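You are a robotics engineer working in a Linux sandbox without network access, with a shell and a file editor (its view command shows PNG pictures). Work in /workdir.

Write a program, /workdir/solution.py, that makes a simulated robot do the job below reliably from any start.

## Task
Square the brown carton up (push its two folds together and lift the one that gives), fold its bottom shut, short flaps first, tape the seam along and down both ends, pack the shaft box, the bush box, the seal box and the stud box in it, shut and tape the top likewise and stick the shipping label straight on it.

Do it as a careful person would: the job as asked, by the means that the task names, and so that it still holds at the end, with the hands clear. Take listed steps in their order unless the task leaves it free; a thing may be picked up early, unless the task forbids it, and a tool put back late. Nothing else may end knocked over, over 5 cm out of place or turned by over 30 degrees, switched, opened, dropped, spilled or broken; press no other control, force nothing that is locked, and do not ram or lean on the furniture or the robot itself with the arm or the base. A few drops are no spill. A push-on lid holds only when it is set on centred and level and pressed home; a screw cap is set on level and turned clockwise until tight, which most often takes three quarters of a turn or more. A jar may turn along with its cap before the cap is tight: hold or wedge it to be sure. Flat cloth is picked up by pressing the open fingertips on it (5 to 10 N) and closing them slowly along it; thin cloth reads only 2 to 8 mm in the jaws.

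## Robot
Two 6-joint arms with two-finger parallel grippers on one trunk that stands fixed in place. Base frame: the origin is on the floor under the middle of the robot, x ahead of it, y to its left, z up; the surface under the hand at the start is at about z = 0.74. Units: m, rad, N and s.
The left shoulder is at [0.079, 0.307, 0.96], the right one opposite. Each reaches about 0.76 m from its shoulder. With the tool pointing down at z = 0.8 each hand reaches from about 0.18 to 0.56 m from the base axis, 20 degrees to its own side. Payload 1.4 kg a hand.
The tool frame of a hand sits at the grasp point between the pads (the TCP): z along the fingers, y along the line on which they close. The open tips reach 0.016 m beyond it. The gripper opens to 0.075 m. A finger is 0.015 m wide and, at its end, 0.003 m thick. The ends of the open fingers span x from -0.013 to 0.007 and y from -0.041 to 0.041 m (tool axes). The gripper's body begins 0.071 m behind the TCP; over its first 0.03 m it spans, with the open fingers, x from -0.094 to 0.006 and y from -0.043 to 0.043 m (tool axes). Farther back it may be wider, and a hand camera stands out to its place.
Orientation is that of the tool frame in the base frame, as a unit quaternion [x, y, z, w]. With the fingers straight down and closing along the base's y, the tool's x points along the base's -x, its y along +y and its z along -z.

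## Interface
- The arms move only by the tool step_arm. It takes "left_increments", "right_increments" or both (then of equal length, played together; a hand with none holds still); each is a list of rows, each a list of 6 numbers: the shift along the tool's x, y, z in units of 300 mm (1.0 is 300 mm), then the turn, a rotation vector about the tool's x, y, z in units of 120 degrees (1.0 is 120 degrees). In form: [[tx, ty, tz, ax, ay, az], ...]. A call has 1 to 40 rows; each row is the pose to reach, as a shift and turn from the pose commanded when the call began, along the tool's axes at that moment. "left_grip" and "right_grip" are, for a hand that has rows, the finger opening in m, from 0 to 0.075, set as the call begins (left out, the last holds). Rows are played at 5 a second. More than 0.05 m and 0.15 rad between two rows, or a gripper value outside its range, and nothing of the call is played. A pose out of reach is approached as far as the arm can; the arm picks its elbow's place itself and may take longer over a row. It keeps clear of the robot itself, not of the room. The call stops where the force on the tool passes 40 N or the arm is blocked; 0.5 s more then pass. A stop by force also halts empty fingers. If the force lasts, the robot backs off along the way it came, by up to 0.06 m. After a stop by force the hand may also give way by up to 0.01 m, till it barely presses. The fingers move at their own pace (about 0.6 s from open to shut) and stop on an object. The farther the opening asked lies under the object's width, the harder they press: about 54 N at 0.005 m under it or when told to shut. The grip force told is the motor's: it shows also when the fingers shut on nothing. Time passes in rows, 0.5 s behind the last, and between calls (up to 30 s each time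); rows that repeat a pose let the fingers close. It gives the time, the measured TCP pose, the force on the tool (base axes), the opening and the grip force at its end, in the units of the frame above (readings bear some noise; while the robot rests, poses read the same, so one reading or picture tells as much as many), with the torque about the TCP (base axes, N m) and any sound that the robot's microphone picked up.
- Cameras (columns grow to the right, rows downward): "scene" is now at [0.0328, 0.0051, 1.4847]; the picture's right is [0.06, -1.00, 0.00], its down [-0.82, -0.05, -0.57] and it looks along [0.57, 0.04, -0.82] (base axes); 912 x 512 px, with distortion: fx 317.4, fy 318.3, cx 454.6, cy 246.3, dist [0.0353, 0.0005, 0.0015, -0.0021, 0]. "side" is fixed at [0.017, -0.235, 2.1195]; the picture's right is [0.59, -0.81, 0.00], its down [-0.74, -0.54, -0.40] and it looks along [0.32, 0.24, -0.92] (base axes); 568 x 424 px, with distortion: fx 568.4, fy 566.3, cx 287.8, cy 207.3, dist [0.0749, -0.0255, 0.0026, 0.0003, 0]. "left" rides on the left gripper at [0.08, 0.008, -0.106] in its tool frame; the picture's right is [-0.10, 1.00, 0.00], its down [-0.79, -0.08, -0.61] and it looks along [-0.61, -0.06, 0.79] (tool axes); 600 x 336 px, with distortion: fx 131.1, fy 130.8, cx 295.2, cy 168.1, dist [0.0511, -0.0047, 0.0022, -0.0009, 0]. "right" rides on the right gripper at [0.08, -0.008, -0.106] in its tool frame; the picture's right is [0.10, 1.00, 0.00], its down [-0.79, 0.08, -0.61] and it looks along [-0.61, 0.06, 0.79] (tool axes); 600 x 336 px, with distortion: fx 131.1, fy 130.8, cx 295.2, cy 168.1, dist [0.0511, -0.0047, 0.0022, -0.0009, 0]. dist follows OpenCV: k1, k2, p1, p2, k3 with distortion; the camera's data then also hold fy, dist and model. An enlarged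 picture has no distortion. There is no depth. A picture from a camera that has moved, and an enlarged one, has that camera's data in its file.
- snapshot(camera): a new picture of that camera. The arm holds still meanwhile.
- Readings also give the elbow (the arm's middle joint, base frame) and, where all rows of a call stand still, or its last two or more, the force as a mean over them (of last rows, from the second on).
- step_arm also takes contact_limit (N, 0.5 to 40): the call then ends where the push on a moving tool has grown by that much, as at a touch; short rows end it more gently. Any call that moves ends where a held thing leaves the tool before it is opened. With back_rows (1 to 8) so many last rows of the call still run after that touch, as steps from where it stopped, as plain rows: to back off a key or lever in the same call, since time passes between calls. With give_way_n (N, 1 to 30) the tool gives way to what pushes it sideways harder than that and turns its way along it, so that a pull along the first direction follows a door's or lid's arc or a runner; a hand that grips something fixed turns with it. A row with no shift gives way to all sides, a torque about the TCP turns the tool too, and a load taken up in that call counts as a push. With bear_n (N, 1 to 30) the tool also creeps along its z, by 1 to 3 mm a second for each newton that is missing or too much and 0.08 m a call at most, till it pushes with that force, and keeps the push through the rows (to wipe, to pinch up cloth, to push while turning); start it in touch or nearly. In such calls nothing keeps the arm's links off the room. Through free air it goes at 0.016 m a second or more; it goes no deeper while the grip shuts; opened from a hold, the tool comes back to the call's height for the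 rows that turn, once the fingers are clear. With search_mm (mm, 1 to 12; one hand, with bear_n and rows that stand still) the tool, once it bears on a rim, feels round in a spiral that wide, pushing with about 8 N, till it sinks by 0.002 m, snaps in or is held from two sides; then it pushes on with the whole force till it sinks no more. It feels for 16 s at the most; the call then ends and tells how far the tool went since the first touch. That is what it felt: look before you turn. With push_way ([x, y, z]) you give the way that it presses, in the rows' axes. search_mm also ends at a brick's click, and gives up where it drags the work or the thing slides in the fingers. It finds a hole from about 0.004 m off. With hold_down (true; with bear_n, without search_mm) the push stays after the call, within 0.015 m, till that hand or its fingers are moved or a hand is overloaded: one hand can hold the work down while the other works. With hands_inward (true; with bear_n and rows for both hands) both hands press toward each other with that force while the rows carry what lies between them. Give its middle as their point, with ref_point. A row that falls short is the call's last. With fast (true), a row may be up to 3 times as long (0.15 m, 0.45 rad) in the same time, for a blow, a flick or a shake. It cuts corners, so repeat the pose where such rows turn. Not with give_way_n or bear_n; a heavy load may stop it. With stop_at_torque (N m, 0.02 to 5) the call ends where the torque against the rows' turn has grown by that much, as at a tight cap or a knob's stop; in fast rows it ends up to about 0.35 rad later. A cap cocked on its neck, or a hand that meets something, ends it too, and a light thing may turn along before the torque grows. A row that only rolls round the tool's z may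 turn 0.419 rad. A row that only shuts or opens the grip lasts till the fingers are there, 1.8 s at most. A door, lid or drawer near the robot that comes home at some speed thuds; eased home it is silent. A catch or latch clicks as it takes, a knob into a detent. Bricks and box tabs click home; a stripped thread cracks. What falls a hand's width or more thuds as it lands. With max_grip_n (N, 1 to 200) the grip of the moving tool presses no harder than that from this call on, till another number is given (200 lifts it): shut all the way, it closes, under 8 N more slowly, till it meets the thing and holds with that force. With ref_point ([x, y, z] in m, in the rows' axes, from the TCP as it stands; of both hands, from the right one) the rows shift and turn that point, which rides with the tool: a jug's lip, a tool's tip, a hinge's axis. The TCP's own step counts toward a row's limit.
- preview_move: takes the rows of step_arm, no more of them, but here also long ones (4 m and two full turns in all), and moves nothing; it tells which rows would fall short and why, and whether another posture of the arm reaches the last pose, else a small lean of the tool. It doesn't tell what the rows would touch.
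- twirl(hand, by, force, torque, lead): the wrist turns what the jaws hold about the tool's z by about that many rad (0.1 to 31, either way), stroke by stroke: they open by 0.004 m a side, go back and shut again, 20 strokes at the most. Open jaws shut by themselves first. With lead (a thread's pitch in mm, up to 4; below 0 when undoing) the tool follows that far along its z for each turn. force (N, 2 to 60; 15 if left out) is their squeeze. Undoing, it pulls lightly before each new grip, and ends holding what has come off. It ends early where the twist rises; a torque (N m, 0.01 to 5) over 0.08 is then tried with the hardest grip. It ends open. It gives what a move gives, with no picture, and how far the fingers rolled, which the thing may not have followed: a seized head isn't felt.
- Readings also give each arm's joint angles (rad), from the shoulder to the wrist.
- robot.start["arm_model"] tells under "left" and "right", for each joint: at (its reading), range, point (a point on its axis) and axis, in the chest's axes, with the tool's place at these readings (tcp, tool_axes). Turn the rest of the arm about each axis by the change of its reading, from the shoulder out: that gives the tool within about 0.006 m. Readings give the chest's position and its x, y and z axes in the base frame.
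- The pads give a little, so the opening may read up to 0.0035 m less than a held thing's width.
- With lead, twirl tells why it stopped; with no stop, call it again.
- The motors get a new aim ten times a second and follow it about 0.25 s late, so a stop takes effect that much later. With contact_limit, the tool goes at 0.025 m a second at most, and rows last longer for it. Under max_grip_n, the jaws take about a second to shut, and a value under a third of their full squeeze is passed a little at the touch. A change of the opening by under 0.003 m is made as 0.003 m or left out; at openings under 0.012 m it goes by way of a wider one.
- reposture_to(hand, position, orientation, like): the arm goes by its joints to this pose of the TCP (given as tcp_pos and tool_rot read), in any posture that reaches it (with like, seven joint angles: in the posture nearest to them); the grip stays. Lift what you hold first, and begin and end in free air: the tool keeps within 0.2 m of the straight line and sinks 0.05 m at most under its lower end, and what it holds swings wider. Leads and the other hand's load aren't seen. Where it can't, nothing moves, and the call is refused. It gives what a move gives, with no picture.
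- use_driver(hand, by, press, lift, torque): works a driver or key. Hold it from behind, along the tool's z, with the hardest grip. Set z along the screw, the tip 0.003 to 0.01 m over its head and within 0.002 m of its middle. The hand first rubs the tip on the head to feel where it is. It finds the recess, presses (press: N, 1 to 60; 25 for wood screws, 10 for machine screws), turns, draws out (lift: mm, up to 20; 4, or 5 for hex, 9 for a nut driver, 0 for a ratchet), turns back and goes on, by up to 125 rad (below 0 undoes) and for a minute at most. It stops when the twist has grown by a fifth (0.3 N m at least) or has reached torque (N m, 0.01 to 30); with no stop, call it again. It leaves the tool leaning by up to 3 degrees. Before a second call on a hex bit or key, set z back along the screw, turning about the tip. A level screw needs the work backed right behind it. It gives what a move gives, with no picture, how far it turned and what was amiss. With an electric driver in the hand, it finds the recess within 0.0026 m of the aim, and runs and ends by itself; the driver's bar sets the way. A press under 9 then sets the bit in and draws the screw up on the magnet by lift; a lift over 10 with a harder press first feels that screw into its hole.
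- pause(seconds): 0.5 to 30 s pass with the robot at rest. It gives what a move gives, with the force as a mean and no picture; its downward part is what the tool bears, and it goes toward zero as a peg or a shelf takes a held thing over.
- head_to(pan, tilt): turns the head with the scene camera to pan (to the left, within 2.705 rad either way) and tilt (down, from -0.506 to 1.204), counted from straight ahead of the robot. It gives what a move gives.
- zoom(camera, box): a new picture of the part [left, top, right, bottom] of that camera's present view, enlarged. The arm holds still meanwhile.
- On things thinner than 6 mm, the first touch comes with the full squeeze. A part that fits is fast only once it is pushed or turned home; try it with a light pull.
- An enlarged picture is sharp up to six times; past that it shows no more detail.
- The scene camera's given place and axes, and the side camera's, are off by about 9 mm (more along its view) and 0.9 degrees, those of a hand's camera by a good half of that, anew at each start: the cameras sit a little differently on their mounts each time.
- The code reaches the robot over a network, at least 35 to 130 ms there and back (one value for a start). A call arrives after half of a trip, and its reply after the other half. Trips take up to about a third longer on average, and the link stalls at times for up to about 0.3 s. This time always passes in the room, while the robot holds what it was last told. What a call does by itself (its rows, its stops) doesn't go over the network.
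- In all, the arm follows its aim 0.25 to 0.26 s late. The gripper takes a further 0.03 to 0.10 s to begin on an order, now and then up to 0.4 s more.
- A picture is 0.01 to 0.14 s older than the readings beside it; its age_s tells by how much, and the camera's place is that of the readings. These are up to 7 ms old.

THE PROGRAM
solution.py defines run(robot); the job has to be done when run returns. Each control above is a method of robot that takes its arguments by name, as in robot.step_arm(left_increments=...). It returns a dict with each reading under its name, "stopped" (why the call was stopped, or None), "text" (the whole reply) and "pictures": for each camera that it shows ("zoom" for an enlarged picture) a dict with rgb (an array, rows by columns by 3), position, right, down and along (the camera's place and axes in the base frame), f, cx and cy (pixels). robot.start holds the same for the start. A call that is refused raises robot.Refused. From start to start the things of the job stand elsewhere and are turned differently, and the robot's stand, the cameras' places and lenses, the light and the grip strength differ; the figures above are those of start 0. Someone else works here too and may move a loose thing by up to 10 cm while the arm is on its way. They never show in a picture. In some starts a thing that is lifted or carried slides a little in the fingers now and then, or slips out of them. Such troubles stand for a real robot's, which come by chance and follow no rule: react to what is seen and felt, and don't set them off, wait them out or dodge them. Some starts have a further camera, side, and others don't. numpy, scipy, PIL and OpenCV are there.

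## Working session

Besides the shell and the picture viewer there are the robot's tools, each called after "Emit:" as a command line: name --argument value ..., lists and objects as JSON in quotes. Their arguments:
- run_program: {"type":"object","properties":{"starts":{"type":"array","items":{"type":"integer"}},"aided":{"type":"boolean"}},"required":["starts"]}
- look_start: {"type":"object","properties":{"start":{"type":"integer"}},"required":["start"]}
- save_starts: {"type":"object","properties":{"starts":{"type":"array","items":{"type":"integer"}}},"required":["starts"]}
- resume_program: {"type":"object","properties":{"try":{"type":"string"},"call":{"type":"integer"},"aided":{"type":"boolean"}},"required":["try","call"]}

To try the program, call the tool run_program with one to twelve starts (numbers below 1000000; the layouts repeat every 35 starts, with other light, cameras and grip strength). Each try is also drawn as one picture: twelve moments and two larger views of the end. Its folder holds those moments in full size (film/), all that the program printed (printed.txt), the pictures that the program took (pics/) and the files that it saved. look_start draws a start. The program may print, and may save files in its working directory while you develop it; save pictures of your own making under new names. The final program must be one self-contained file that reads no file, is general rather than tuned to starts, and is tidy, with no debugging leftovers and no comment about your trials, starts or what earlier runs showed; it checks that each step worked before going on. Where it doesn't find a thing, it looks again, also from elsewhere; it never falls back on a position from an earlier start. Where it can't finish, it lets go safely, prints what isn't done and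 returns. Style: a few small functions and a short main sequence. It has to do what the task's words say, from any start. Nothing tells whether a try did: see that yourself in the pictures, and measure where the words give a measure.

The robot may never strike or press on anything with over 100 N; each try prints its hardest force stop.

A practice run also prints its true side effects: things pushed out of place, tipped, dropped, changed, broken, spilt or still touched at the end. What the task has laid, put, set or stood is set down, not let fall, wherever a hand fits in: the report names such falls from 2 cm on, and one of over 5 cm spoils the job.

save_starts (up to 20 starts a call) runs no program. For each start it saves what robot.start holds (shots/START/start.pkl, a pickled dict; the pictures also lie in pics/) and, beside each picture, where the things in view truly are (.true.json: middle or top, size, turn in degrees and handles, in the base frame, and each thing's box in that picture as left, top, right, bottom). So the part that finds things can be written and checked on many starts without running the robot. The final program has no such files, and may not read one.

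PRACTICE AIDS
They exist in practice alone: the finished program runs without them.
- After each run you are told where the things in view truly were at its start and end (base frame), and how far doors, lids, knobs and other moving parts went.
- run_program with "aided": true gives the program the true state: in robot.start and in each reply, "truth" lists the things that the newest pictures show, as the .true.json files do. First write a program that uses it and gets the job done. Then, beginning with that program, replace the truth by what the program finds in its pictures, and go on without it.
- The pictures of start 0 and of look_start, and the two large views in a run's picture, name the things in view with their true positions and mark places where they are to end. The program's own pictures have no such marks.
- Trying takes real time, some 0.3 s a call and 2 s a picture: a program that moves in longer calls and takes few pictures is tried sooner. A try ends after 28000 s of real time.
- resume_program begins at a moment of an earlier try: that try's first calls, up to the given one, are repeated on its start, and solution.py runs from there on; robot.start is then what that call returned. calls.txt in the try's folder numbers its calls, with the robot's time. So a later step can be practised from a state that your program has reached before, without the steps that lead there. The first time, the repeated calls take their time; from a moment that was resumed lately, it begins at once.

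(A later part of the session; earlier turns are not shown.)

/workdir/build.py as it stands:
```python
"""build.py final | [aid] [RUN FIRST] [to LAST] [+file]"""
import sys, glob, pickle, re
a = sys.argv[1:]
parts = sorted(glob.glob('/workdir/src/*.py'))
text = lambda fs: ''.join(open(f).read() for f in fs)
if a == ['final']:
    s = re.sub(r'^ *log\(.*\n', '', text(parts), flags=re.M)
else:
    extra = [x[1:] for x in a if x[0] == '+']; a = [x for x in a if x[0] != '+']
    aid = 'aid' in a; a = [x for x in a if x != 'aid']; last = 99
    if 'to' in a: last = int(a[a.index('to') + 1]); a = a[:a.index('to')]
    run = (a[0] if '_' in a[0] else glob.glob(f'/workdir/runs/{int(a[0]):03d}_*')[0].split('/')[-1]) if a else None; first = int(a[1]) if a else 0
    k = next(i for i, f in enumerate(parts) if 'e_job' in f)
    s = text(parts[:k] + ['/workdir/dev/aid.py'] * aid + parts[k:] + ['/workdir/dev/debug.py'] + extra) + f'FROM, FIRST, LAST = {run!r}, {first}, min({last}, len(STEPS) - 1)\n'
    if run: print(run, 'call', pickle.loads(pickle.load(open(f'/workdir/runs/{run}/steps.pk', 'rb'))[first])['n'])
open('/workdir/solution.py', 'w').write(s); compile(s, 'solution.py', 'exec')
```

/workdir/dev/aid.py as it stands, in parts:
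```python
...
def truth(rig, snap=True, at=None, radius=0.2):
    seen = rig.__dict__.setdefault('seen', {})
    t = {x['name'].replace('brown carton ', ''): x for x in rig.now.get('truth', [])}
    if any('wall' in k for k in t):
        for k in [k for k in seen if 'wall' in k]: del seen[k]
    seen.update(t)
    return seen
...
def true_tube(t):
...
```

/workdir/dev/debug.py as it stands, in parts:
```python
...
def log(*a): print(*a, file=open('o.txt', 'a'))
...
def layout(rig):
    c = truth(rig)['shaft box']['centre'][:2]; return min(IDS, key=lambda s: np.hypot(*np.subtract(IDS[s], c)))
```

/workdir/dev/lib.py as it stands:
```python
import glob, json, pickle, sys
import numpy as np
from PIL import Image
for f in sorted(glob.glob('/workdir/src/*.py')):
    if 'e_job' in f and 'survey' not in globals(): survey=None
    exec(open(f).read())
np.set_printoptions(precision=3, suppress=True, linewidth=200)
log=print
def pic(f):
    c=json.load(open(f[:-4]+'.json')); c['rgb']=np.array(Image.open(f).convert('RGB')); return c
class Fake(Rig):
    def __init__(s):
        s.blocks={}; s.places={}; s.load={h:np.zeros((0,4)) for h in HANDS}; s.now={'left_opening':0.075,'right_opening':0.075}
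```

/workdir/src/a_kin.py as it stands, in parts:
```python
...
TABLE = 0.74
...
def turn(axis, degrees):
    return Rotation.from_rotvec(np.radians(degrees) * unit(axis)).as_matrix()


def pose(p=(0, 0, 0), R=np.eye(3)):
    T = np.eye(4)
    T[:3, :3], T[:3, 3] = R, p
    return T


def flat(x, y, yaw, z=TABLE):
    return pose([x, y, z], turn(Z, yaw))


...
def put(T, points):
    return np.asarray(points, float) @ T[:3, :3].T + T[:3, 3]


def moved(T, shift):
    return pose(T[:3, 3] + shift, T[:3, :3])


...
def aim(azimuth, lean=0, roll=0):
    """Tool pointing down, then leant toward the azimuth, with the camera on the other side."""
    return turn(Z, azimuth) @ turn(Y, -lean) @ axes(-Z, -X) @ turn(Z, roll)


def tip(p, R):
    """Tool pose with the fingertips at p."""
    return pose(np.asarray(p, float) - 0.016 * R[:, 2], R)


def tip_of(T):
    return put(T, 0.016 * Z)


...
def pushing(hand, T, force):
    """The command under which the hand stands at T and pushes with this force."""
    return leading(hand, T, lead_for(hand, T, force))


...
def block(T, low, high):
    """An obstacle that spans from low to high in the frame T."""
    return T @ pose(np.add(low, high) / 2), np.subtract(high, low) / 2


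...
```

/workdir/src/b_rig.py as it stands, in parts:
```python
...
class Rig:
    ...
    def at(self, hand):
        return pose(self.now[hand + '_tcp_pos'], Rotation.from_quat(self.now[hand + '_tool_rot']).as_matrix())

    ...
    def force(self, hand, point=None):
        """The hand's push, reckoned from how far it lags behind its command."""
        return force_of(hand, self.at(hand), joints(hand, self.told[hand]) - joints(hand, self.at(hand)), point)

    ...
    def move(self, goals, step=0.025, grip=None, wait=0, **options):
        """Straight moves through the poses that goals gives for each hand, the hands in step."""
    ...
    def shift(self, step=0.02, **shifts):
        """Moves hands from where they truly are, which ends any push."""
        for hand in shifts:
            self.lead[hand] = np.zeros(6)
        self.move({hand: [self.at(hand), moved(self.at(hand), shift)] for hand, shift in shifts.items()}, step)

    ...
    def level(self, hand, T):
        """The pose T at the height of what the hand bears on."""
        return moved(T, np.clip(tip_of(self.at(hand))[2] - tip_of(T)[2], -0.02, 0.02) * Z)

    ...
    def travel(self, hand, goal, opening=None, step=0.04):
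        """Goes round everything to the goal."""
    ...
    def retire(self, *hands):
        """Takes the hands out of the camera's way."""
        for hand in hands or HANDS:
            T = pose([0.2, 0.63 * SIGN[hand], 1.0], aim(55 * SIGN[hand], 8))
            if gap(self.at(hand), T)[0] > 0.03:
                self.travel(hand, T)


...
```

```bash
cd /workdir; cat > dev/x_fric.py <<'E'
def fric(rig):
    rig.blocks['table'] = [block(pose(), [0.15, -1, 0.6], [1.2, 1, TABLE])]
    sets = [[(25, 0, 15, 0.0), (25, 0, 25, 0.0), (25, 0, -20, 0.03), (10, 0, 35, 0.0), (38, 0, 0, 0.0)],
            [(25, 0, 10, 0.03), (25, 0, 35, 0.0), (33, 0, 20, 0.0), (10, 0, 50, 0.0), (42, 0, 0, 0.0)],
            [(25, 0, 20, 0.03), (10, 0, 20, 0.0), (25, 0, 45, 0.0), (35, 0, 0, 0.04), (46, 0, 0, 0.0)]][{19: 0, 3: 1}.get(layout(rig), 2)]
    def where():
        f = true_tube(truth(rig)); return flat(*f['c'][:2], np.degrees(np.arctan2(-f['l'][0], f['l'][1])))
    rig.retire('right')
    for n, (lean, _, side, opening) in enumerate(sets):
        C = where(); p = put(C, [0, 0.02, 0.0105])
        R = aim(-20) @ turn(X, side) @ turn(Y, -lean)
        if R[2, 0] > 0: R = aim(-20) @ turn(X, side) @ turn(Y, lean)
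        T = tip(p, R); T = moved(T, abs(R[2, 1]) * opening / 2 * Z)
        rig.travel('left', moved(T, 0.025 * Z), opening)
        rig.move({'left': [moved(T, 0.01 * Z), T, pushing('left', T, -8 * Z)]}, 0.012)
        a, A = tip_of(rig.at('left')), where(); way = Y * (-1) ** n
        T = rig.level('left', T)
        rig.move({'left': pushing('left', moved(T, 0.02 * way), 4.5 * way - 8 * Z)}, 0.01)
        b, B = tip_of(rig.at('left')), where()
        log('lean', lean, 'side', side, 'open', opening, 'normal', rig.at('left')[2, :3], 'tip', (b - a) * 1000, 'carton', (put(B @ np.linalg.inv(A), a) - a) * 1000, 'F', rig.force('left'))
        rig.shift(left=0.03 * Z)
def choose(rig): return [('fric', fric)]
E
python3 build.py aid +dev/x_fric.py
```

```text
(no output)
```

Emit:
run_program --starts '[19,3,2]' --aided true

```text
start 19: the program ran to its end; ended at 46 s after 23 calls; force stops 0; side effects: none; picture: runs/077_start19/film.png
truly, at the start (base frame, m): brown carton middle [0.409, 0.086, 0.742], turned -83.0 degrees; shaft box middle [0.605, 0.214, 0.765], turned 2.0 degrees; brown carton inside top [0.364, 0.08, 0.828], turned -83.0 degrees; bush box middle [0.577, 0.379, 0.757], turned -39.0 degrees; seal box middle [0.347, 0.277, 0.753], turned -97.0 degrees; stud box middle [0.424, 0.415, 0.754], turned -112.0 degrees; shipping label middle [0.495, -0.45, 0.815], turned -90.0 degrees; brown carton back bottom flap middle [0.336, -0.095, 0.752], turned to 0.0 degrees (shut 90.0, open 0.0); brown carton front bottom flap middle [0.315, 0.074, 0.742], turned to 0.0 degrees (shut 90.0, open 0.0); brown carton back wall middle [0.43, -0.083, 0.752], turned to 178.0 degrees (shut 90.0, open 0.0); brown carton left bottom flap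 middle [0.315, 0.109, 0.749], turned to 0.0 degrees (shut 90.0, open 0.0); brown carton left wall middle [0.404, 0.12, 0.749], turned to 2.0 degrees (shut 90.0, open 0.0); brown carton back top flap middle [0.523, -0.071, 0.752], turned to 0.0 degrees (shut 90.0, open 0.0); red tape gun middle [0.41, -0.273, 0.769], turned -10.0 degrees; brown carton front top flap middle [0.502, 0.097, 0.742], turned to 0.0 degrees (shut 90.0, open 0.0); brown carton left top flap middle [0.493, 0.132, 0.749], turned to 0.0 degrees (shut 90.0, open 0.0)
truly, at the end (base frame, m): brown carton middle [0.404, 0.098, 0.742], turned -83.0 degrees; shaft box middle [0.605, 0.214, 0.765], turned 2.0 degrees; brown carton inside top [0.36, 0.092, 0.828], turned -83.0 degrees; bush box middle [0.577, 0.379, 0.757], turned -39.0 degrees; seal box middle [0.347, 0.277, 0.753], turned -97.0 degrees; stud box middle [0.424, 0.415, 0.754], turned -112.0 degrees; shipping label middle [0.495, -0.45, 0.815], turned -90.0 degrees; brown carton left wall middle [0.4, 0.133, 0.749], turned to 2.0 degrees (shut 90.0, open 0.0); brown carton front bottom flap middle [0.311, 0.086, 0.742], turned to 0.0 degrees (shut 90.0, open 0.0); brown carton front top flap middle [0.497, 0.11, 0.742], turned to 0.0 degrees (shut 90.0, open 0.0); brown carton left bottom flap middle [0.311, 0.121, 0.749], turned to 0.0 degrees (shut 90.0, open 0.0); brown carton back wall middle [0.426, -0.071, 0.752], turned to 178.0 degrees (shut 90.0, open 0.0); brown carton left top flap middle [0.489, 0.144, 0.749], turned to 0.0 degrees (shut 90.0, open 0.0); brown carton back bottom flap middle [0.333, -0.083, 0.752], turned to 0.0 degrees (shut 90.0, open 0.0); brown carton back top flap middle [0.519, -0.059, 0.752], turned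 to 0.0 degrees (shut 90.0, open 0.0); red tape gun middle [0.41, -0.273, 0.769], turned -10.0 degrees
truly, parts that move: brown carton back bottom flap turns from 90 (shut) to 0 (open) degrees: 0 at the start, 0 to 0 on the way, 0 at the end; brown carton front bottom flap turns from 90 (shut) to 0 (open) degrees: 0 at the start, 0 to 0 on the way, 0 at the end; brown carton back wall turns from 90 (shut) to 0 (open) degrees: 178 at the start, 178 to 178 on the way, 178 at the end; brown carton left bottom flap turns from 90 (shut) to 0 (open) degrees: 0 at the start, 0 to 0 on the way, 0 at the end; brown carton left wall turns from 90 (shut) to 0 (open) degrees: 2 at the start, 2 to 2 on the way, 2 at the end; brown carton back top flap turns from 90 (shut) to 0 (open) degrees: 0 at the start, 0 to 0 on the way, 0 at the end; brown carton front top flap turns from 90 (shut) to 0 (open) degrees: 0 at the start, 0 to 0 on the way, 0 at the end; brown carton left top flap turns from 90 (shut) to 0 (open) degrees: 0 at the start, 0 to 0 on the way, 0 at the end

start 3: the program ran to its end; ended at 45 s after 23 calls; force stops 0; side effects: none; picture: runs/077_start3/film.png
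truly, at the start (base frame, m): brown carton middle [0.436, 0.145, 0.742], turned -78.0 degrees; shaft box middle [0.618, 0.419, 0.765], turned 118.0 degrees; brown carton inside top [0.392, 0.136, 0.828], turned -78.0 degrees; bush box middle [0.628, 0.264, 0.757], turned 91.0 degrees; seal box middle [0.397, 0.472, 0.753], turned -53.0 degrees; stud box middle [0.478, 0.339, 0.754], turned -141.0 degrees; shipping label middle [0.476, -0.45, 0.815], turned -97.0 degrees; brown carton back bottom flap middle [0.379, -0.04, 0.752], turned to 0.0 degrees (shut 90.0, open 0.0); brown carton front bottom flap middle [0.344, 0.126, 0.742], turned to 0.0 degrees (shut 90.0, open 0.0); brown carton left bottom flap middle [0.34, 0.161, 0.749], turned to 0.0 degrees (shut 90.0, open 0.0); brown carton back wall middle [0.471, -0.021, 0.752], turned to 178.0 degrees (shut 90.0, open 0.0); brown carton left wall middle [0.428, 0.18, 0.749], turned to 2.0 degrees (shut 90.0, open 0.0); brown carton back top flap middle [0.563, -0.001, 0.752], turned to 0.0 degrees (shut 90.0, open 0.0); red tape gun middle [0.466, -0.233, 0.769], turned 4.0 degrees; brown carton front top flap middle [0.527, 0.165, 0.742], turned to 0.0 degrees (shut 90.0, open 0.0); brown carton left top flap middle [0.516, 0.198, 0.749], turned to 0.0 degrees (shut 90.0, open 0.0)
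truly, at the end (base frame, m): brown carton middle [0.442, 0.162, 0.742], turned -78.0 degrees; shaft box middle [0.618, 0.419, 0.765], turned 118.0 degrees; brown carton inside top [0.398, 0.153, 0.828], turned -78.0 degrees; bush box middle [0.628, 0.264, 0.757], turned 91.0 degrees; seal box middle [0.397, 0.472, 0.753], turned -53.0 degrees; stud box middle [0.478, 0.339, 0.754], turned -141.0 degrees; shipping label middle [0.476, -0.45, 0.815], turned -97.0 degrees; brown carton left wall middle [0.434, 0.196, 0.749], turned to 2.0 degrees (shut 90.0, open 0.0); brown carton front bottom flap middle [0.35, 0.142, 0.742], turned to 0.0 degrees (shut 90.0, open 0.0); brown carton left bottom flap middle [0.346, 0.178, 0.749], turned to 0.0 degrees (shut 90.0, open 0.0); brown carton back wall middle [0.477, -0.004, 0.752], turned to 178.0 degrees (shut 90.0, open 0.0); brown carton front top flap middle [0.533, 0.182, 0.742], turned to 0.0 degrees (shut 90.0, open 0.0); brown carton back bottom flap middle [0.385, -0.024, 0.752], turned to 0.0 degrees (shut 90.0, open 0.0); brown carton left top flap middle [0.522, 0.215, 0.749], turned to 0.0 degrees (shut 90.0, open 0.0); brown carton back top flap middle [0.569, 0.016, 0.752], turned to 0.0 degrees (shut 90.0, open 0.0); red tape gun middle [0.466, -0.233, 0.769], turned 4.0 degrees
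truly, parts that move: brown carton back bottom flap turns from 90 (shut) to 0 (open) degrees: 0 at the start, 0 to 0 on the way, 0 at the end; brown carton front bottom flap turns from 90 (shut) to 0 (open) degrees: 0 at the start, 0 to 0 on the way, 0 at the end; brown carton left bottom flap turns from 90 (shut) to 0 (open) degrees: 0 at the start, 0 to 0 on the way, 0 at the end; brown carton back wall turns from 90 (shut) to 0 (open) degrees: 178 at the start, 178 to 178 on the way, 178 at the end; brown carton left wall turns from 90 (shut) to 0 (open) degrees: 2 at the start, 2 to 2 on the way, 2 at the end; brown carton back top flap turns from 90 (shut) to 0 (open) degrees: 0 at the start, 0 to 0 on the way, 0 at the end; brown carton front top flap turns from 90 (shut) to 0 (open) degrees: 0 at the start, 0 to 0 on the way, 0 at the end; brown carton left top flap turns from 90 (shut) to 0 (open) degrees: 0 at the start, 0 to 0 on the way, 0 at the end

start 2: the program ran to its end; ended at 43 s after 23 calls; force stops 0; side effects: none; picture: runs/077_start2/film.png
truly, at the start (base frame, m): shaft box middle [0.681, 0.296, 0.765], turned 139.0 degrees; brown carton inside top [0.415, 0.095, 0.828], turned -90.0 degrees; bush box middle [0.307, 0.292, 0.757], turned 116.0 degrees; seal box middle [0.398, 0.308, 0.753], turned 94.0 degrees; stud box middle [0.508, 0.398, 0.754], turned -13.0 degrees; shipping label middle [0.415, -0.46, 0.815], turned -90.0 degrees; brown carton back bottom flap middle [0.366, -0.075, 0.752], turned to 0.0 degrees (shut 90.0, open 0.0); brown carton front bottom flap middle [0.366, 0.095, 0.742], turned to 0.0 degrees (shut 90.0, open 0.0); brown carton left bottom flap middle [0.37, 0.13, 0.749],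 turned to 0.0 degrees (shut 90.0, open 0.0); brown carton back wall middle [0.46, -0.075, 0.752], turned to 178.0 degrees (shut 90.0, open 0.0); brown carton left wall middle [0.46, 0.13, 0.749], turned to 2.0 degrees (shut 90.0, open 0.0); brown carton back top flap middle [0.554, -0.075, 0.752], turned to 0.0 degrees (shut 90.0, open 0.0); brown carton left top flap middle [0.55, 0.13, 0.749], turned to 0.0 degrees (shut 90.0, open 0.0); brown carton front top flap middle [0.554, 0.095, 0.742], turned to 0.0 degrees (shut 90.0, open 0.0); red tape gun middle [0.479, -0.301, 0.769], turned 2.0 degrees
truly, at the end (base frame, m): shaft box middle [0.681, 0.296, 0.765], turned 139.0 degrees; brown carton inside top [0.415, 0.077, 0.828], turned -90.0 degrees; bush box middle [0.307, 0.292, 0.757], turned 116.0 degrees; seal box middle [0.398, 0.308, 0.753], turned 94.0 degrees; stud box middle [0.508, 0.398, 0.754], turned -13.0 degrees; shipping label middle [0.415, -0.46, 0.815], turned -90.0 degrees; brown carton left wall middle [0.459, 0.112, 0.749], turned to 2.0 degrees (shut 90.0, open 0.0); brown carton front bottom flap middle [0.365, 0.077, 0.742], turned to 0.0 degrees (shut 90.0, open 0.0); brown carton left bottom flap middle [0.369, 0.112, 0.749], turned to 0.0 degrees (shut 90.0, open 0.0); brown carton front top flap middle [0.553, 0.078, 0.742], turned to 0.0 degrees (shut 90.0, open 0.0); brown carton left top flap middle [0.549, 0.113, 0.749], turned to 0.0 degrees (shut 90.0, open 0.0); brown carton back wall middle [0.46, -0.093, 0.752], turned to 178.0 degrees (shut 90.0, open 0.0); brown carton back bottom flap middle [0.366, -0.093, 0.752], turned to 0.0 degrees (shut 90.0, open 0.0); brown carton back top flap middle [0.554, -0.092, 0.752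], turned to 0.0 degrees (shut 90.0, open 0.0); red tape gun middle [0.479, -0.301, 0.769], turned 2.0 degrees; label feeder middle [0.441, -0.46, 0.777], turned -90.0 degrees
truly, parts that move: brown carton back bottom flap turns from 90 (shut) to 0 (open) degrees: 0 at the start, 0 to 0 on the way, 0 at the end; brown carton front bottom flap turns from 90 (shut) to 0 (open) degrees: 0 at the start, 0 to 0 on the way, 0 at the end; brown carton left bottom flap turns from 90 (shut) to 0 (open) degrees: 0 at the start, 0 to 0 on the way, 0 at the end; brown carton back wall turns from 90 (shut) to 0 (open) degrees: 178 at the start, 178 to 178 on the way, 178 at the end; brown carton left wall turns from 90 (shut) to 0 (open) degrees: 2 at the start, 2 to 2 on the way, 2 at the end; brown carton back top flap turns from 90 (shut) to 0 (open) degrees: 0 at the start, 0 to 0 on the way, 0 at the end; brown carton left top flap turns from 90 (shut) to 0 (open) degrees: 0 at the start, 0 to 0 on the way, 0 at the end; brown carton front top flap turns from 90 (shut) to 0 (open) degrees: 0 at the start, 0 to 0 on the way, 0 at the end
```

```bash
cd /workdir; cat runs/077_*/o.txt
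```

```text
== 0 fric: call 0 t 0 cpu 0 real 0
lean 25 side 15 open 0.0 normal [-0.41  -0.256 -0.875] tip [ 0.551 20.722  0.21 ] carton [-0.5 15.5  0. ] F [-0.073  4.121 -8.276]
lean 25 side 25 open 0.0 normal [-0.38  -0.432 -0.818] tip [ -5.038 -23.291   1.143] carton [ -2.527 -18.494   0.   ] F [ 0.604 -4.185 -8.486]
lean 25 side -20 open 0.03 normal [-0.395  0.338 -0.854] tip [-0.459 21.855  0.191] carton [ 0.009 16.513  0.   ] F [ 0.383  4.509 -8.389]
lean 10 side 35 open 0.0 normal [-0.144 -0.574 -0.806] tip [ -2.659 -22.406   1.679] carton [ -1.034 -18.497   0.   ] F [ 0.294 -4.413 -8.442]
lean 38 side 0 open 0.0 normal [-0.615  0.006 -0.789] tip [-0.639 24.547 -0.722] carton [-1. 18.  0.] F [-0.248  4.311 -7.77 ]
== 1 end: call 23 t 46 real 126
== 0 fric: call 0 t 0 cpu 0 real 1
lean 25 side 20 open 0.03 normal [-0.406 -0.326 -0.854] tip [ 1.309 19.53  -0.527] carton [ 1. 13.  0.] F [-0.52   4.478 -7.418]
lean 10 side 20 open 0.0 normal [-0.164 -0.347 -0.923] tip [ -1.7   -21.969   1.664] carton [  0. -16.   0.] F [ 0.242 -4.17  -8.317]
lean 25 side 45 open 0.0 normal [-0.311 -0.7   -0.642] tip [ 0.332 23.902 -1.028] carton [-0.5  4.   0. ] F [-0.995  4.892 -7.109]
lean 35 side 0 open 0.04 normal [-0.567 -0.031 -0.823] tip [ -5.064 -25.567   1.862] carton [ -2.502 -18.003   0.   ] F [ 1.331 -3.878 -9.087]
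lean 46 side 0 open 0.0 normal [-0.718  0.061 -0.694] tip [-0.209 41.984 -2.508] carton [-0.007  1.049  0.   ] F [-1.424  1.983 -7.929]
== 1 end: call 23 t 42 real 117
== 0 fric: call 0 t 0 cpu 0 real 0
lean 25 side 10 open 0.03 normal [-0.421 -0.149 -0.895] tip [ 3.419 19.795 -0.875] carton [ 1.5 13.5  0. ] F [-0.495  4.166 -7.405]
lean 25 side 35 open 0.0 normal [-0.342 -0.583 -0.737] tip [ -2.025 -24.351   0.763] carton [ -1.  -20.5   0. ] F [ 0.317 -3.777 -7.98 ]
lean 33 side 20 open 0.0 normal [-0.513 -0.334 -0.79 ] tip [ 3.425 17.618 -0.592] carton [ 2.5 13.5  0. ] F [-0.358  4.616 -7.414]
lean 10 side 50 open 0.0 normal [-0.125 -0.772 -0.623] tip [ -2.013 -29.039   1.207] carton [ 0.  -3.5  0. ] F [ 0.011 -1.859 -7.084]
lean 42 side 0 open 0.0 normal [-0.667  0.009 -0.745] tip [ 3.56  19.219 -0.647] carton [ 3. 14.  0.] F [ 0.196  4.257 -8.209]
== 1 end: call 23 t 44 real 119
```

```bash
cd /workdir; cat dev/tr.sh; for s in 19 10 25; do echo "--- $s"; grep -n "==" runs/076_start$s/o.txt | cut -c1-90; done; grep -h "fold_short" runs/076_start25/t.txt | cut -c1-190 | head -24; echo; grep -h "fold_short" runs/076_start10/t.txt | cut -c1-190 | head -12
```

```text
#!/bin/bash
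# tr.sh RUN START FROM TO
awk -v a=$3 -v b=$4 '$1>=a && $1<=b' /workdir/runs/$1_start$2/t.txt | sed -E 's/<_run_code//; s/<_run_module_as_main//; s/bend_long_flaps/BL/; s/fold_long_flaps/FL/; s/fold_short_flaps/FS/; s/square_up/SQ/; s/, /,/g; s/insist<//; s/ +$//' | cut -c1-${5:-170}
--- 19
1:== 0 looking over the table: call 0 t 0 cpu 1 real 0
9:== 1 readying the tape gun: call 26 t 17 cpu 1 real 99
12:== 2 clearing the table: call 50 t 59 cpu 3 real 228
27:== 3 squaring the carton: call 70 t 107 cpu 12 real 384
46:== 4 turning it bottom up: call 102 t 190 cpu 13 real 773
53:== 5 folding the short bottom flaps: call 114 t 213 cpu 13 real 877
69:== 6 folding the long bottom flaps: call 139 t 274 cpu 14 real 1176
90:== 7 taping the bottom: call 187 t 333 cpu 16 real 1420
--- 10
1:== 0 looking over the table: call 0 t 0 cpu 0 real 0
9:== 1 readying the tape gun: call 26 t 18 cpu 1 real 101
12:== 2 fetch: call 51 t 68 cpu 3 real 260
48:== 3 squaring the carton: call 176 t 234 cpu 17 real 884
66:== 4 turning it bottom up: call 209 t 320 cpu 18 real 1246
73:== 5 folding the short bottom flaps: call 221 t 343 cpu 18 real 1339
--- 25
1:== 0 looking over the table: call 0 t 0 cpu 0 real 0
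9:== 1 readying the tape gun: call 26 t 17 cpu 1 real 82
12:== 2 clearing the table: call 50 t 62 cpu 2 real 224
31:== 3 squaring the carton: call 82 t 132 cpu 14 real 459
49:== 4 turning it bottom up: call 114 t 217 cpu 14 real 874
56:== 5 folding the short bottom flaps: call 126 t 238 cpu 15 real 966
72:== 6 folding the long bottom flaps: call 151 t 300 cpu 16 real 1260
128 245 travel<fold_short_flaps<_run_code C[466, 4, 876]/5/0 bw=96 L[-1, 169, 244]F[0, 0, 1]o0   
129 252 travel<fold_short_flaps<_run_code C[466, 4, 876]/5/0 bw=96 R[0, -168, 246]F[0, 0, 1]o0   
130 253 track<fold_short_flaps<_run_code C[466, 4, 876]/5/0 bw=96 L[-1, 142, 251]F[0, 0, 0]o0 R[-1, -143, 248]F[0, 0, 0]o0   
131 254 track<bend<fold_short_flaps C[466, 4, 876]/5/0 bw=96 L[-1, 130, 250]F[0, 0, 0]o0 R[-1, -129, 250]F[0, 0, 1]o0   
133 255 track<bend<fold_short_flaps C[465, 3, 876]/5/0 bw=96 lbf=5 rbf=4 L[2, 120, 252]F[0, -2, -1]o0 R[2, -120, 250]F[0, 1, 0]o0   
134 256 track<bend<fold_short_flaps C[465, 3, 876]/5/0 bw=96 lbf=15 rbf=15 L[3, 107, 247]F[0, -4, -2]o0 R[6, -107, 248]F[0, 4, -1]o0   
135 257 track<bend<fold_short_flaps C[465, 6, 876]/6/0 bw=95 lbf=32 rbf=28 L[3, 87, 238]F[0, -5, -2]o0 R[3, -94, 241]F[0, 5, -1]o0   
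137 258 track<bend<fold_short_flaps C[463, 8, 876]/6/0 bw=94 lbf=48 rbf=44 L[3, 70, 228]F[0, -6, -2]o0 R[3, -79, 233]F[0, 6, -2]o0   
138 259 track<bend<fold_short_flaps C[463, 8, 876]/6/0 bbf=-2 bw=94 fbf=-2 lbf=60 rbf=62 L[3, 59, 219]F[0, -7, -3]o0 R[2, -68, 221]F[0, 7, -4]o0   
139 260 track<bend<fold_short_flaps C[462, 11, 876]/6/0 bw=92 lbf=78 rbf=84 L[2, 36, 205]F[0, -4, -3]o0 R[-1, -52, 205]F[0, 5, -4]o0   
141 261 track<bend<fold_short_flaps C[462, 12, 876]/6/0 bw=92 lbf=90 rbf=102 L[1, 33, 187]F[0, -1, -3]o0 R[-2, -45, 186]F[0, 1, -3]o0   
142 262 track<bend<fold_short_flaps C[462, 12, 876]/6/0 bw=92 lbf=102 rbf=117 L[3, 37, 170]F[0, 1, -3]o0 R[2, -55, 169]F[0, -1, -3]o0   
143 263 track<bend<fold_short_flaps C[462, 12, 876]/6/0 bw=92 lbf=119 rbf=137 L[4, 55, 153]F[0, 1, -3]o0 R[0, -66, 150]F[0, -2, -2]o0   
145 264 track<bend<fold_short_flaps C[462, 12, 876]/6/0 bw=92 lbf=133 rbf=154 L[3, 64, 136]F[0, 1, -2]o0 R[-1, -78, 134]F[0, -2, -1]o0   
146 265 track<bend<fold_short_flaps C[462, 12, 876]/6/0 bw=92 lbf=146 rbf=165 L[-2, 71, 121]F[0, 2, 0]o0 R[2, -90, 126]F[0, -3, -1]o0   
147 266 track<bend<fold_short_flaps C[467, 6, 876]/4/0 bw=94 lbf=157 rbf=166 L[-3, 90, 123]F[0, 2, 0]o0 R[2, -91, 126]F[0, -3, -2]o0   
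149 297 fold_short_flaps<_run_code<_run_module_as_main C[467, 6, 876]/4/0 bw=94 lbf=158 L[-3, 91, 123]F[0, 2, 0]o0 R[2, -91, 126]F[0, -3, -2]o0   
150 300 insist<let_go<fold_short_flaps C[467, 4, 876]/3/0 bw=92 lbf=104 L[-6, 142, 268]F[0, 0, 1]o0 R[4, -139, 275]F[0, 0, -1]o0   

223 350 travel<fold_short_flaps<_run_code C[460, 37, 876]/10/0 bw=97 L[0, 168, 246]F[0, 0, 1]o0   
224 357 travel<fold_short_flaps<_run_code C[460, 37, 876]/10/0 bw=97 R[0, -169, 245]F[0, 0, 1]o0   
225 358 track<fold_short_flaps<_run_code C[460, 37, 876]/10/0 bw=97 L[-2, 143, 248]F[0, 0, 1]o0 R[0, -143, 248]F[0, 0, 1]o0   
226 358 track<bend<fold_short_flaps C[460, 37, 876]/10/0 bw=97 L[2, 130, 253]F[0, 0, 0]o0 R[-1, -130, 251]F[0, 0, 0]o0   
228 359 track<bend<fold_short_flaps C[460, 36, 876]/11/0 bw=97 lbf=6 rbf=5 L[3, 119, 252]F[0, -2, -1]o0 R[0, -118, 250]F[0, 1, 0]o0   
229 360 track<bend<fold_short_flaps C[460, 36, 876]/11/0 bw=97 lbf=15 rbf=11 L[4, 106, 246]F[0, -4, -2]o0 R[1, -111, 246]F[0, 4, -1]o0   
230 361 track<bend<fold_short_flaps C[497, 48, 876]/33/0 bbf=-2 bw=120 fbf=-12 lbf=25 rbf=8 L[-3, 88, 244]F[-2, -4, -3]o0 R[-69, -66, 242]F[2, 4, -1]o0   
232 362 track<bend<fold_short_flaps C[506, 38, 876]/34/0 bbf=-3 bw=129 fbf=-17 lbf=27 rbf=8 L[-8, 86, 241]F[-2, -5, -6]o0 R[-62, -44, 239]F[2, 4, -3]o0   
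233 363 track<bend<fold_short_flaps C[508, 25, 876]/34/0 bbf=-3 bw=140 fbf=-24 lbf=30 rbf=6 L[-8, 86, 226]F[-2, -4, -7]o0 R[-51, -25, 232]F[2, 5, -6]o0   
234 364 track<bend<fold_short_flaps C[498, 8, 876]/34/0 bbf=-5 bw=155 fbf=-24 ftf=-2 lbf=17 rbf=6 L[10, 94, 202]F[-2, -2, -6]o0 R[-30, -10, 226]F[3, 6, -11]o0   
236 365 track<bend<fold_short_flaps C[481, 11, 876]/35/0 bbf=-7 bw=165 fbf=-27 ftf=-2 lbf=14 rbf=8 L[15, 91, 173]F[-2, -1, -2]o0 R[-16, -7, 214]F[3, 5, -15]o0   
237 366 track<bend<fold_short_flaps C[482, 11, 876]/35/0 bbf=-8 bw=165 fbf=-29 ftf=-2 lbf=18 rbf=9 L[17, 89, 173]F[-1, -2, -3]o0 R[-15, -10, 203]F[3, 3, -18]o0   
```

```bash
cd /workdir; grep -h "turn_over" runs/076_start10/t.txt | cut -c1-230 | head -12; echo; grep -h "turn_over" runs/076_start0/t.txt | cut -c1-230 | head -12; echo;  grep -h "turn_over" runs/076_start25/t.txt | cut -c1-230 | head -12; grep -h "crack\|cradle\|square_up" runs/076_start14/t.txt | cut -c1-200 | sed -n 1,16p
```

```text
212 324 travel<turn_over<_run_code C[424, 135, 829]/10/90 bw=86 L[13, 146, 113]F[-2, -3, -1]o50   
214 330 travel<turn_over<_run_code C[424, 135, 829]/10/90 bw=86 R[7, -141, 110]F[0, 0, 0]o50   
215 331 turn_over<_run_code<_run_module_as_main C[423, 136, 828]/10/90 bw=86 L[6, 122, 105]F[0, -2, 1]o50 R[6, -125, 110]F[0, 1, -1]o50 stud[466, 459, 754]/-34/0  
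216 333 turn_over<_run_code<_run_module_as_main C[423, 138, 853]/11/90 bw=88 L[4, 115, 132]F[0, -5, 1]o50 R[4, -122, 133]F[-1, 4, 1]o50   
217 336 turn_over<_run_code<_run_module_as_main C[441, 82, 932]/11/42 bw=94 L[18, 112, 199]F[1, -5, 0]o50 R[7, -125, 189]F[0, 5, 2]o50   
218 339 turn_over<_run_code<_run_module_as_main C[459, 37, 914]/11/3 bw=96 L[18, 112, 162]F[0, -6, -1]o50 R[-5, -126, 157]F[0, 5, 1]o50   
219 340 turn_over<_run_code<_run_module_as_main C[458, 36, 885]/11/3 bw=96 L[19, 113, 134]F[1, -7, -1]o50 R[-6, -126, 127]F[1, 6, 1]o50   
220 342 turn_over<_run_code<_run_module_as_main C[460, 37, 876]/10/0 bw=97 L[18, 115, 132]F[0, 1, 0]o50 R[-6, -130, 130]F[0, 0, 0]o50   
221 343 turn_over<_run_code<_run_module_as_main C[460, 37, 876]/10/0 bw=97 L[22, 147, 134]F[0, 1, -1]o50 R[-9, -162, 134]F[1, 0, -1]o50   

178 303 travel<turn_over<_run_code C[391, 178, 828]/17/90 bw=87 L[15, 147, 117]F[-1, -4, -3]o50 stud[340, 526, 754]/7/0  
180 309 travel<turn_over<_run_code C[391, 178, 828]/17/90 bw=87 R[6, -142, 111]F[0, 0, -1]o50   
181 310 turn_over<_run_code<_run_module_as_main C[390, 179, 828]/17/90 bw=87 L[13, 128, 119]F[1, -8, -4]o50 R[5, -123, 111]F[0, 1, -1]o50 stud[346, 512, 754]/5/0  
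182 312 turn_over<_run_code<_run_module_as_main C[387, 177, 845]/19/89 bw=94 L[12, 123, 131]F[-1, -8, 2]o50 R[5, -122, 136]F[0, 6, 1]o50 stud[344, 509, 754]/5/0  
183 315 turn_over<_run_code<_run_module_as_main C[419, 145, 926]/21/40 bw=98 L[30, 119, 198]F[0, -7, 0]o50 R[15, -124, 192]F[0, 6, 1]o50   
184 318 turn_over<_run_code<_run_module_as_main C[448, 118, 911]/20/1 bw=98 L[30, 120, 160]F[0, -7, 0]o50 R[10, -123, 159]F[0, 6, 0]o50   
185 320 turn_over<_run_code<_run_module_as_main C[448, 118, 881]/21/1 bw=98 L[30, 121, 131]F[1, -7, -1]o50 R[9, -123, 128]F[0, 6, 1]o50   
186 321 turn_over<_run_code<_run_module_as_main C[451, 119, 876]/20/0 bw=98 L[29, 123, 131]F[0, 0, 0]o50 R[7, -127, 131]F[0, 1, 0]o50   
187 322 turn_over<_run_code<_run_module_as_main C[451, 119, 876]/20/0 bw=98 L[35, 153, 133]F[0, 1, 0]o50 R[3, -155, 133]F[0, 0, 0]o50   

117 220 travel<turn_over<_run_code C[399, 129, 828]/7/90 bw=86 L[9, 145, 111]F[0, -2, -1]o50 stud[341, 469, 754]/24/0  
119 225 travel<turn_over<_run_code C[399, 129, 828]/7/90 bw=86 R[7, -144, 111]F[0, 1, -1]o50   
120 226 turn_over<_run_code<_run_module_as_main C[399, 128, 829]/7/90 bw=88 L[4, 123, 104]F[0, -1, 1]o50 R[2, -121, 110]F[1, 1, -1]o50 stud[340, 467, 754]/24/0  
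121 228 turn_over<_run_code<_run_module_as_main C[399, 129, 854]/9/90 bw=88 L[4, 121, 133]F[0, -5, 1]o50 R[2, -121, 134]F[0, 6, 1]o50   
122 232 turn_over<_run_code<_run_module_as_main C[433, 60, 935]/6/40 bw=93 L[15, 118, 199]F[0, -6, 0]o50 R[6, -123, 191]F[0, 5, 2]o50   
123 235 turn_over<_run_code<_run_module_as_main C[463, 4, 916]/5/1 bw=96 L[13, 117, 162]F[0, -7, 0]o50 R[-6, -124, 157]F[0, 6, 1]o50   
124 236 turn_over<_run_code<_run_module_as_main C[462, 4, 887]/5/1 bw=96 L[13, 116, 133]F[1, -7, -1]o50 R[-5, -125, 128]F[0, 6, 1]o50   
125 237 turn_over<_run_code<_run_module_as_main C[466, 4, 876]/5/0 bw=96 L[14, 120, 134]F[0, 0, -1]o50 R[-9, -129, 131]F[0, 1, 0]o50   
126 238 turn_over<_run_code<_run_module_as_main C[466, 4, 876]/5/0 bw=96 L[15, 150, 137]F[1, 0, -2]o50 R[-11, -158, 134]F[0, -1, 0]o50   
73 124 travel<meet_folds<crack_open C[442, -72, 748]/3/90 bw=178 L[-1, 223, 34]F[0, 0, 1]o0   
74 127 travel<meet_folds<crack_open C[442, -72, 748]/3/90 bw=178 R[0, -221, 40]F[0, 0, -1]o6   
75 128 track<meet_folds<crack_open C[442, -72, 748]/3/90 bw=178 L[1, 223, 14]F[0, 0, -1]o0 R[0, -223, 18]F[0, 1, -1]o6   
76 130 meet_folds<crack_open<square_up C[442, -72, 748]/3/90 bw=178 L[0, 226, -1]F[0, 0, -7]o0 R[-1, -222, 5]F[0, 1, -4]o6   
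77 131 track<meet_folds<crack_open C[442, -72, 748]/3/90 bw=178 R[0, -221, 7]F[0, 1, -1]o6   
78 132 track<meet_folds<crack_open C[442, -72, 748]/3/90 bw=178 R[1, -213, 7]F[0, 2, -2]o6   
79 135 meet_folds<crack_open<square_up C[440, -53, 748]/3/90 bw=178 L[0, 202, 0]F[0, -8, -4]o0 R[-2, -208, 9]F[0, 9, 0]o6   
80 138 press_folds<crack_open<square_up C[439, -51, 759]/3/90 bw=170 L[-4, 199, 1]F[0, -18, -7]o0 R[-3, -202, 32]F[1, 20, 0]o5   
81 140 press_folds<crack_open<square_up C[440, -43, 782]/3/90 bw=154 L[0, 193, 0]F[0, -8, -4]o0 R[-2, -199, 80]F[0, 9, -1]o6   
82 142 press_folds<crack_open<square_up C[440, -32, 798]/4/90 bw=140 L[2, 183, 0]F[0, -6, -4]o0 R[-3, -189, 113]F[0, 6, -1]o6   
83 144 press_folds<crack_open<square_up C[441, -45, 777]/3/90 bw=157 L[0, 196, 0]F[0, -3, -3]o0 R[-2, -204, 69]F[0, 4, -2]o6   
84 147 crack_open<square_up<_run_code C[441, -81, 766]/5/90 bw=167 L[9, 233, 0]F[0, 0, 0]o0 R[-2, -212, 42]F[-1, 0, 0]o6   
85 148 square_up<_run_code<_run_module_as_main C[441, -67, 757]/5/90 bw=172 R[-7, -219, 31]F[0, 1, 0]o70   
86 149 square_up<_run_code<_run_module_as_main C[441, -67, 757]/5/90 bw=172 R[-5, -160, 30]F[0, 1, 0]o70   
87 151 grip<square_up<_run_code C[444, -50, 769]/5/89 bw=178 R[-7, -173, 42]F[0, 1, -3]o31   
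88 153 insist<lift_fold<square_up C[443, -49, 771]/5/89 bw=178 L[1, 199, 1]F[0, -13, -6]o0 R[-6, -168, 47]F[0, 16, -3]o30   
```

```bash
cd /workdir; for s in 19 3 2 25 10 0 13 26 5; do echo "$s: $(grep -h '^lift 130' runs/076_start$s/o.txt | cut -c1-15) $(grep -h '^square' runs/076_start$s/o.txt) | $(grep -h 'carton bottom open' runs/076_start$s/o.txt | grep -o 'bw=[0-9]*' | tr '\n' ' ')"; done; sed -n 69,110p runs/076_start19/o.txt | cut -c1-200; cat dev/dry.py
```

```text
19: lift 130 133.6  square 93.8 | bw=87 bw=89 bw=89 bw=89 bw=92 bw=92 
3: lift 130 133.7  square 92.9 | bw=93 bw=92 bw=92 bw=92 bw=92 bw=92 bw=92 bw=92 
2: lift 130 132.3  square 89.1 | bw=90 bw=92 bw=92 bw=92 bw=92 bw=91 bw=91 
25: lift 130 135.0  square 93.6 | bw=96 bw=92 bw=92 bw=92 bw=92 bw=92 bw=92 bw=92 
10: lift 130 135.0  square 93.6 | bw=97 bw=121 
0: lift 130 133.6  square 92.9 | bw=98 bw=98 bw=108 
13: lift 130 135.0  square 93.6 | bw=86 bw=88 bw=88 bw=88 bw=92 bw=92 bw=92 
26: lift 130 131.8  square 88.8 | bw=91 bw=92 bw=92 bw=92 bw=92 bw=92 bw=92 bw=92 
5: lift 130 135.0  square 93.6 | bw=90 bw=89 bw=89 bw=89 bw=92 bw=92 bw=92 bw=92 
== 6 folding the long bottom flaps: call 139 t 274 cpu 14 real 1176
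carton bottom open [0.444 0.003] 0.876 -3.9 bw=89 lbf=99 lw=91 rbf=95
carton bottom open [0.444 0.003] 0.876 -3.9 bw=89 lbf=99 lw=91 rbf=95
carton bottom open [ 0.431 -0.02 ] 0.876 44.2 bw=92 lbf=98 lw=88 rbf=95 rw=88
 bend -6 2
 bend 8 -1
 bend 22 1
 bend 36 6
 bend 50 6
 bend 64 1
 bend 78 4
 bend 88 2
 bend -4 6
 bend 10 2
 bend 24 0
 bend 38 1
 bend 52 1
 bend 66 -1
 bend 80 -1
 bend 88 0
carton bottom open [ 0.427 -0.023] 0.876 41.6 bbf=53 bw=92 fbf=52 lbf=98 lw=88 rbf=95
== 7 taping the bottom: call 187 t 333 cpu 16 real 1420
gun [0.365, -0.594, 0.769] 177.0 0
carton bottom ajar [ 0.427 -0.023] 0.876 41.6 bbf=53 bw=92 fbf=52 lbf=98 lw=88 rbf=95
hold 0.0043084959853025885 [  1.878  -1.924 -13.89 ] bbf=90 bw=92 fbf=90 lbf=98 lw=88 rbf=95
carton bottom shut [ 0.429 -0.023] 0.876 41.3 bbf=90 bw=92 fbf=90 lbf=98 lw=88 rbf=95
roll (-0.16, 0.03, -3) (0, 0) true [4, -144, 39] read [3, -160, 34] box [0, 0] est [   3. -160.   34.] pull [-0.3 -0.1 -0.2] 
roll (-0.163, -0.064, -3) (0, 0) true [-6, -160, -54] read [-7, -174, -59] box [0, 0] est [  -1. -165.  -63.] pull [ 0.7  0.1 -0.5] 
roll (-0.1365, -0.064, -3) (7, 0) true [-12, -107, -61] read [-12, -115, -67] box [1, 30] est [  -6. -106.  -71.] pull [ 1.2  0.2 -0.2] 
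Traceback (most recent call last):
  File "solution.py", line 1695, in run
    try: step(rig)
         ~~~~^^^^^
  File "solution.py", line 1657, in <lambda>
    ('taping the bottom', lambda rig: tape(rig, 'bottom')),
                                      ~~~~^^^^^^^^^^^^^^^
  File "solution.py", line 1331, in tape
    stroke.touch(-wall, -0.064, -3, (7, 0))
    ~~~~~~~~~~~~^^^^^^^^^^^^^^^^^^^^^^^^^^^
  File "solution.py", line 1315, in touch
    raise Trouble('the roller missed the carton')
<run_path>.Trouble: the roller missed the carton
"""dry.py [noise] layouts... : runs the job on an ideal robot and reports reach and clearance."""
import sys, time, traceback, inspect
exec(open('/workdir/dev/lib.py').read())
exec('def true_tube' + open('/workdir/dev/aid.py').read().split('def true_tube')[1].split('def need')[0])
def true_pose(x): return flat(*x['centre'][:2], x['yaw'], x['foot_top_z'][0])
def show(T): return f'({T[0,3]:.2f},{T[1,3]:.2f},{yaw_of(T):.0f})'
LAY = pickle.load(open('/workdir/dev/layouts.pk', 'rb'))
class Robot:
    def __init__(s, start):
        s.start = start; s.T = {h: pose(start[h + '_tcp_pos'], Rotation.from_quat(start[h + '_tool_rot']).as_matrix()) for h in HANDS}
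        s.open = {h: 0.075 for h in HANDS}; s.t = 0; s.width = 0; s.worst = {}; s.cpu = time.process_time()
    def reply(s):
        r = {'stopped': None, 'time': s.t}
        for h in HANDS: r.update({h + '_tcp_pos': s.T[h][:3, 3], h + '_tool_rot': Rotation.from_matrix(s.T[h][:3, :3]).as_quat(), h + '_opening': s.open[h]})
        return r
    def flag(s, what, v):
        who = [f.function for f in inspect.stack(0)[2:9] if f.function not in ('call', 'play', 'move', 'step_arm', 'track', 'shift', '<lambda>', 'grip', 'wrapped')][:2]
        k = (what, '<'.join(who)); s.worst[k] = min(v, s.worst.get(k, 9))
    def step_arm(s, **a):
        rows = {}
        for h in HANDS:
            if h + '_grip' in a: s.open[h] = max(a[h + '_grip'], s.width if a[h + '_grip'] == 0 else 0)
            if h + '_increments' not in a: continue
            inc = np.array(a[h + '_increments']); P = [s.T[h] @ pose(r[:3] * 0.3, Rotation.from_rotvec(r[3:] * np.radians(120)).as_matrix()) for r in inc]
            if any(d > 0.05 or g > 0.15 for d, g in map(gap, [s.T[h]] + P, P)): s.flag('STEP', -1)
            rows[h] = P; s.T[h] = P[-1]; n = len(P)
        balls = {}
        for h in HANDS:
            q = np.array([joints(h, T) for T in rows.get(h, [s.T[h]])]); balls[h] = arm_balls(h, q, s.rig.riding(h, s.open[h]))
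            if h not in rows: continue
            m = np.minimum(q - LOW, HIGH - q).min(0)
            if m.min() < -0.03: s.flag(f'{h[0]} joint{m.argmin() + 1}', m.min())
            for name, bl in [('body', BODY)] + list(s.rig.blocks.items()):
                if name in ('carton', 'table') or name == s.target: continue
                c = clearance(balls[h], bl).min()
                if c < (-0.006 if name == 'body' else -0.002): s.flag(f'{h[0]} {name}', c)
        c = min(clearance(balls['left'][min(i, len(balls['left']) - 1)][None], [], balls['right'][min(i, len(balls['right']) - 1)])[0] for i in range(0, n, 2))
        if c < 0.005: s.flag('arms', c)
        s.t += n / 5 + 0.6; return s.reply()
    def pause(s, seconds): s.t += seconds; return s.reply()
    def head_to(s, **a): s.t += 1; return s.reply()
def jitter(T, d, a): return pose(T[:3, 3] + NOISE * np.r_[RNG.uniform(-d, d, 2), 0], turn(Z, NOISE * RNG.uniform(-a, a)) @ T[:3, :3])
def find_gun(rig): return note(rig, 'gun', rig.places['gun'])
def find_box(rig, name): return note(rig, name, rig.places[name])
def find_carton(rig, shape): return note(rig, 'carton', rig.places['carton'], shape)
def find_shear(rig, C): return rig.shear
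def find_roller(rig, guess): return None
def find_packed(*a): pass
def find_flaps(rig, C, end): return dict(rig.__dict__.setdefault('bent', {}).get(end, dict(left=0, right=0, far=0, near=0)))
def _bent(rig, on, spans, *a):
    who = inspect.stack(0)[2]; end = who.frame.f_locals['end']; a = find_flaps(rig, None, end)
    a.update(dict(far=50, near=50) if 'long' in who.function else dict(near=40) if on.__name__ == 'trap' else dict(left=90, right=90)); rig.bent[end] = a
def turn_report(*a): pass
def tape_shot(*a): pass
def flaps(*a): pass
def truth(*a): pass
Rig.anchor = lambda s, h: s.adrift.discard(h)
Rig.allows = lambda *a: True
def span(rig): rig.sp = getattr(rig, 'sp', 1) - 0.002; return rig.sp
def roller_report(*a): return ''
def find_label(rig): return rig.places['label']
def find_held_label(rig, P): return P
def wrap_fn(name, before=None, after=None):
    f = globals()[name]
    def wrapped(rig, *a, **k):
        if before: before(rig, *a)
        r = f(rig, *a, **k)
        if after: after(rig, *a)
        return r
    globals()[name] = wrapped
def _p(rig, hand, name, grasp, width, *a): rig.robot.width = width; rig.robot.target = name; rig.robot.count[name] = rig.robot.count.get(name, 0) + 1
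wrap_fn('pick', _p, lambda rig, *a: setattr(rig.robot, 'width', 0))
def _d(rig, start, goal, *a):
    rig.robot.count['drag'] = rig.robot.count.get('drag', 0) + 1; rig.places['carton'] = jitter(goal, 0.015, 3)
wrap_fn('drag', None, _d)
wrap_fn('turn_over', None, lambda rig, *a: rig.places.update(carton=jitter(rig.places['carton'], 0.008, 3)))
wrap_fn('bend', None, _bent)
Stroke.touch = lambda s, *a: s.roll(*a)
wrap_fn('crack_open', None, lambda rig, *a: setattr(rig, 'shear', 45))
wrap_fn('lift_fold', None, lambda rig, C, angles: setattr(rig, 'shear', min(90, angles[-1])))
wrap_fn('fold_short_flaps', None, lambda rig, *a: rig.places.update(carton=jitter(rig.places['carton'], 0.015, 3)))
if 'slide_box' in globals():
    def _s(rig, name, place, *a): rig.robot.count['slide'] = rig.robot.count.get('slide', 0) + 1; note(rig, name, jitter(place, 0.01, 8))
    wrap_fn('slide_box', lambda rig, name, *a: setattr(rig.robot, 'target', name), _s)
wrap_fn('swing_poses_', None) if 0 else 0
wrap_fn('swing_to', lambda rig, *a: rig.robot.count.update(swing=rig.robot.count.get('swing', 0) + 1))
wrap_fn('take_label', lambda rig, *a: setattr(rig.robot, 'target', 'feeder'))
def setup(s):
    start = pickle.load(open(f'/workdir/shots/{s}/start.pkl', 'rb')); robot = Robot(start); rig = robot.rig = Rig(robot); robot.target = None; robot.count = {}
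    t = {k.replace('brown carton ', ''): v for k, v in LAY[s].items()}
    fs = glob.glob(f'/workdir/runs/064_start{s}/data.pk')
    if fs: T, d = pickle.load(open(fs[0], 'rb')); t.update({k.replace('brown carton ', ''): v for k, v in T.items()}); find_table(rig, View(d['wide']))
    else:
        near, right, left, foot, a, b = TABLES[s]
        rig.table = block(pose(), [near, right, -2], [near + 0.7, left, 0]); rig.blocks['table'] = [block(pose(), [near - 0.02, right, 0.6], [1.2, left, TABLE])]
        rig.blocks['leaflet'] = [block(pose([foot - 0.005, 0, TABLE], turn(Y, 12)), [0, a - 0.01, 0], [0.12, b + 0.01, 0.29])]
    lb = t['shipping label']; rig.places['label'] = flat(*lb['centre'][:2], lb['yaw'] + 90, 0.815); note(rig, 'feeder', flat(*lb['centre'][:2], lb['yaw'] + 90) @ pose([0.026, 0, 0]))
    f = true_tube(t); C = note(rig, 'carton', flat(*f['c'][:2], np.degrees(np.arctan2(-f['l'][0], f['l'][1]))) @ pose([0, 0.087, 0]), 'flat')
    rig.places['gun home'] = note(rig, 'gun', true_pose(t['red tape gun']) if 'red tape gun' in t else flat(lb['centre'][0] + 0.05, lb['centre'][1] + 0.17, 0))
    for b in BOXES: note(rig, b, true_pose(t[b]))
    rig.retire(); rig.shear = 0
    return rig
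TABLES = pickle.load(open('/workdir/dev/tables.pk', 'rb'))
log = lambda *a: 0
if __name__ == '__main__':
    NOISE = float(sys.argv[1]); last = int(sys.argv[2])
    for s in map(int, sys.argv[3:]) if sys.argv[3:] else range(35):
        RNG = np.random.default_rng(s); t0 = time.process_time(); rig = setup(s); err = ''
        for i, (name, step) in list(enumerate(STEPS))[1:last + 1]:
            rig.robot.target = None
            try: step(rig)
            except Trouble as e: err = f'FAIL {i} {e} @' + '<'.join(f.name for f in traceback.extract_tb(e.__traceback__)[::-1][:4] if f.name != 'wrapped'); break
        R = rig.robot
        print(s, f't {R.t:.0f} cpu {time.process_time() - t0:.0f}', {k[:4]: v for k, v in R.count.items()}, *(show(rig.places[k]) for k in ('squaring', 'station', 'bench', 'bottom taping') if k in rig.places), err,
              '; '.join(f'{k[0]} {v:.3f} {k[1]}' for k, v in R.worst.items()), flush=True)
```

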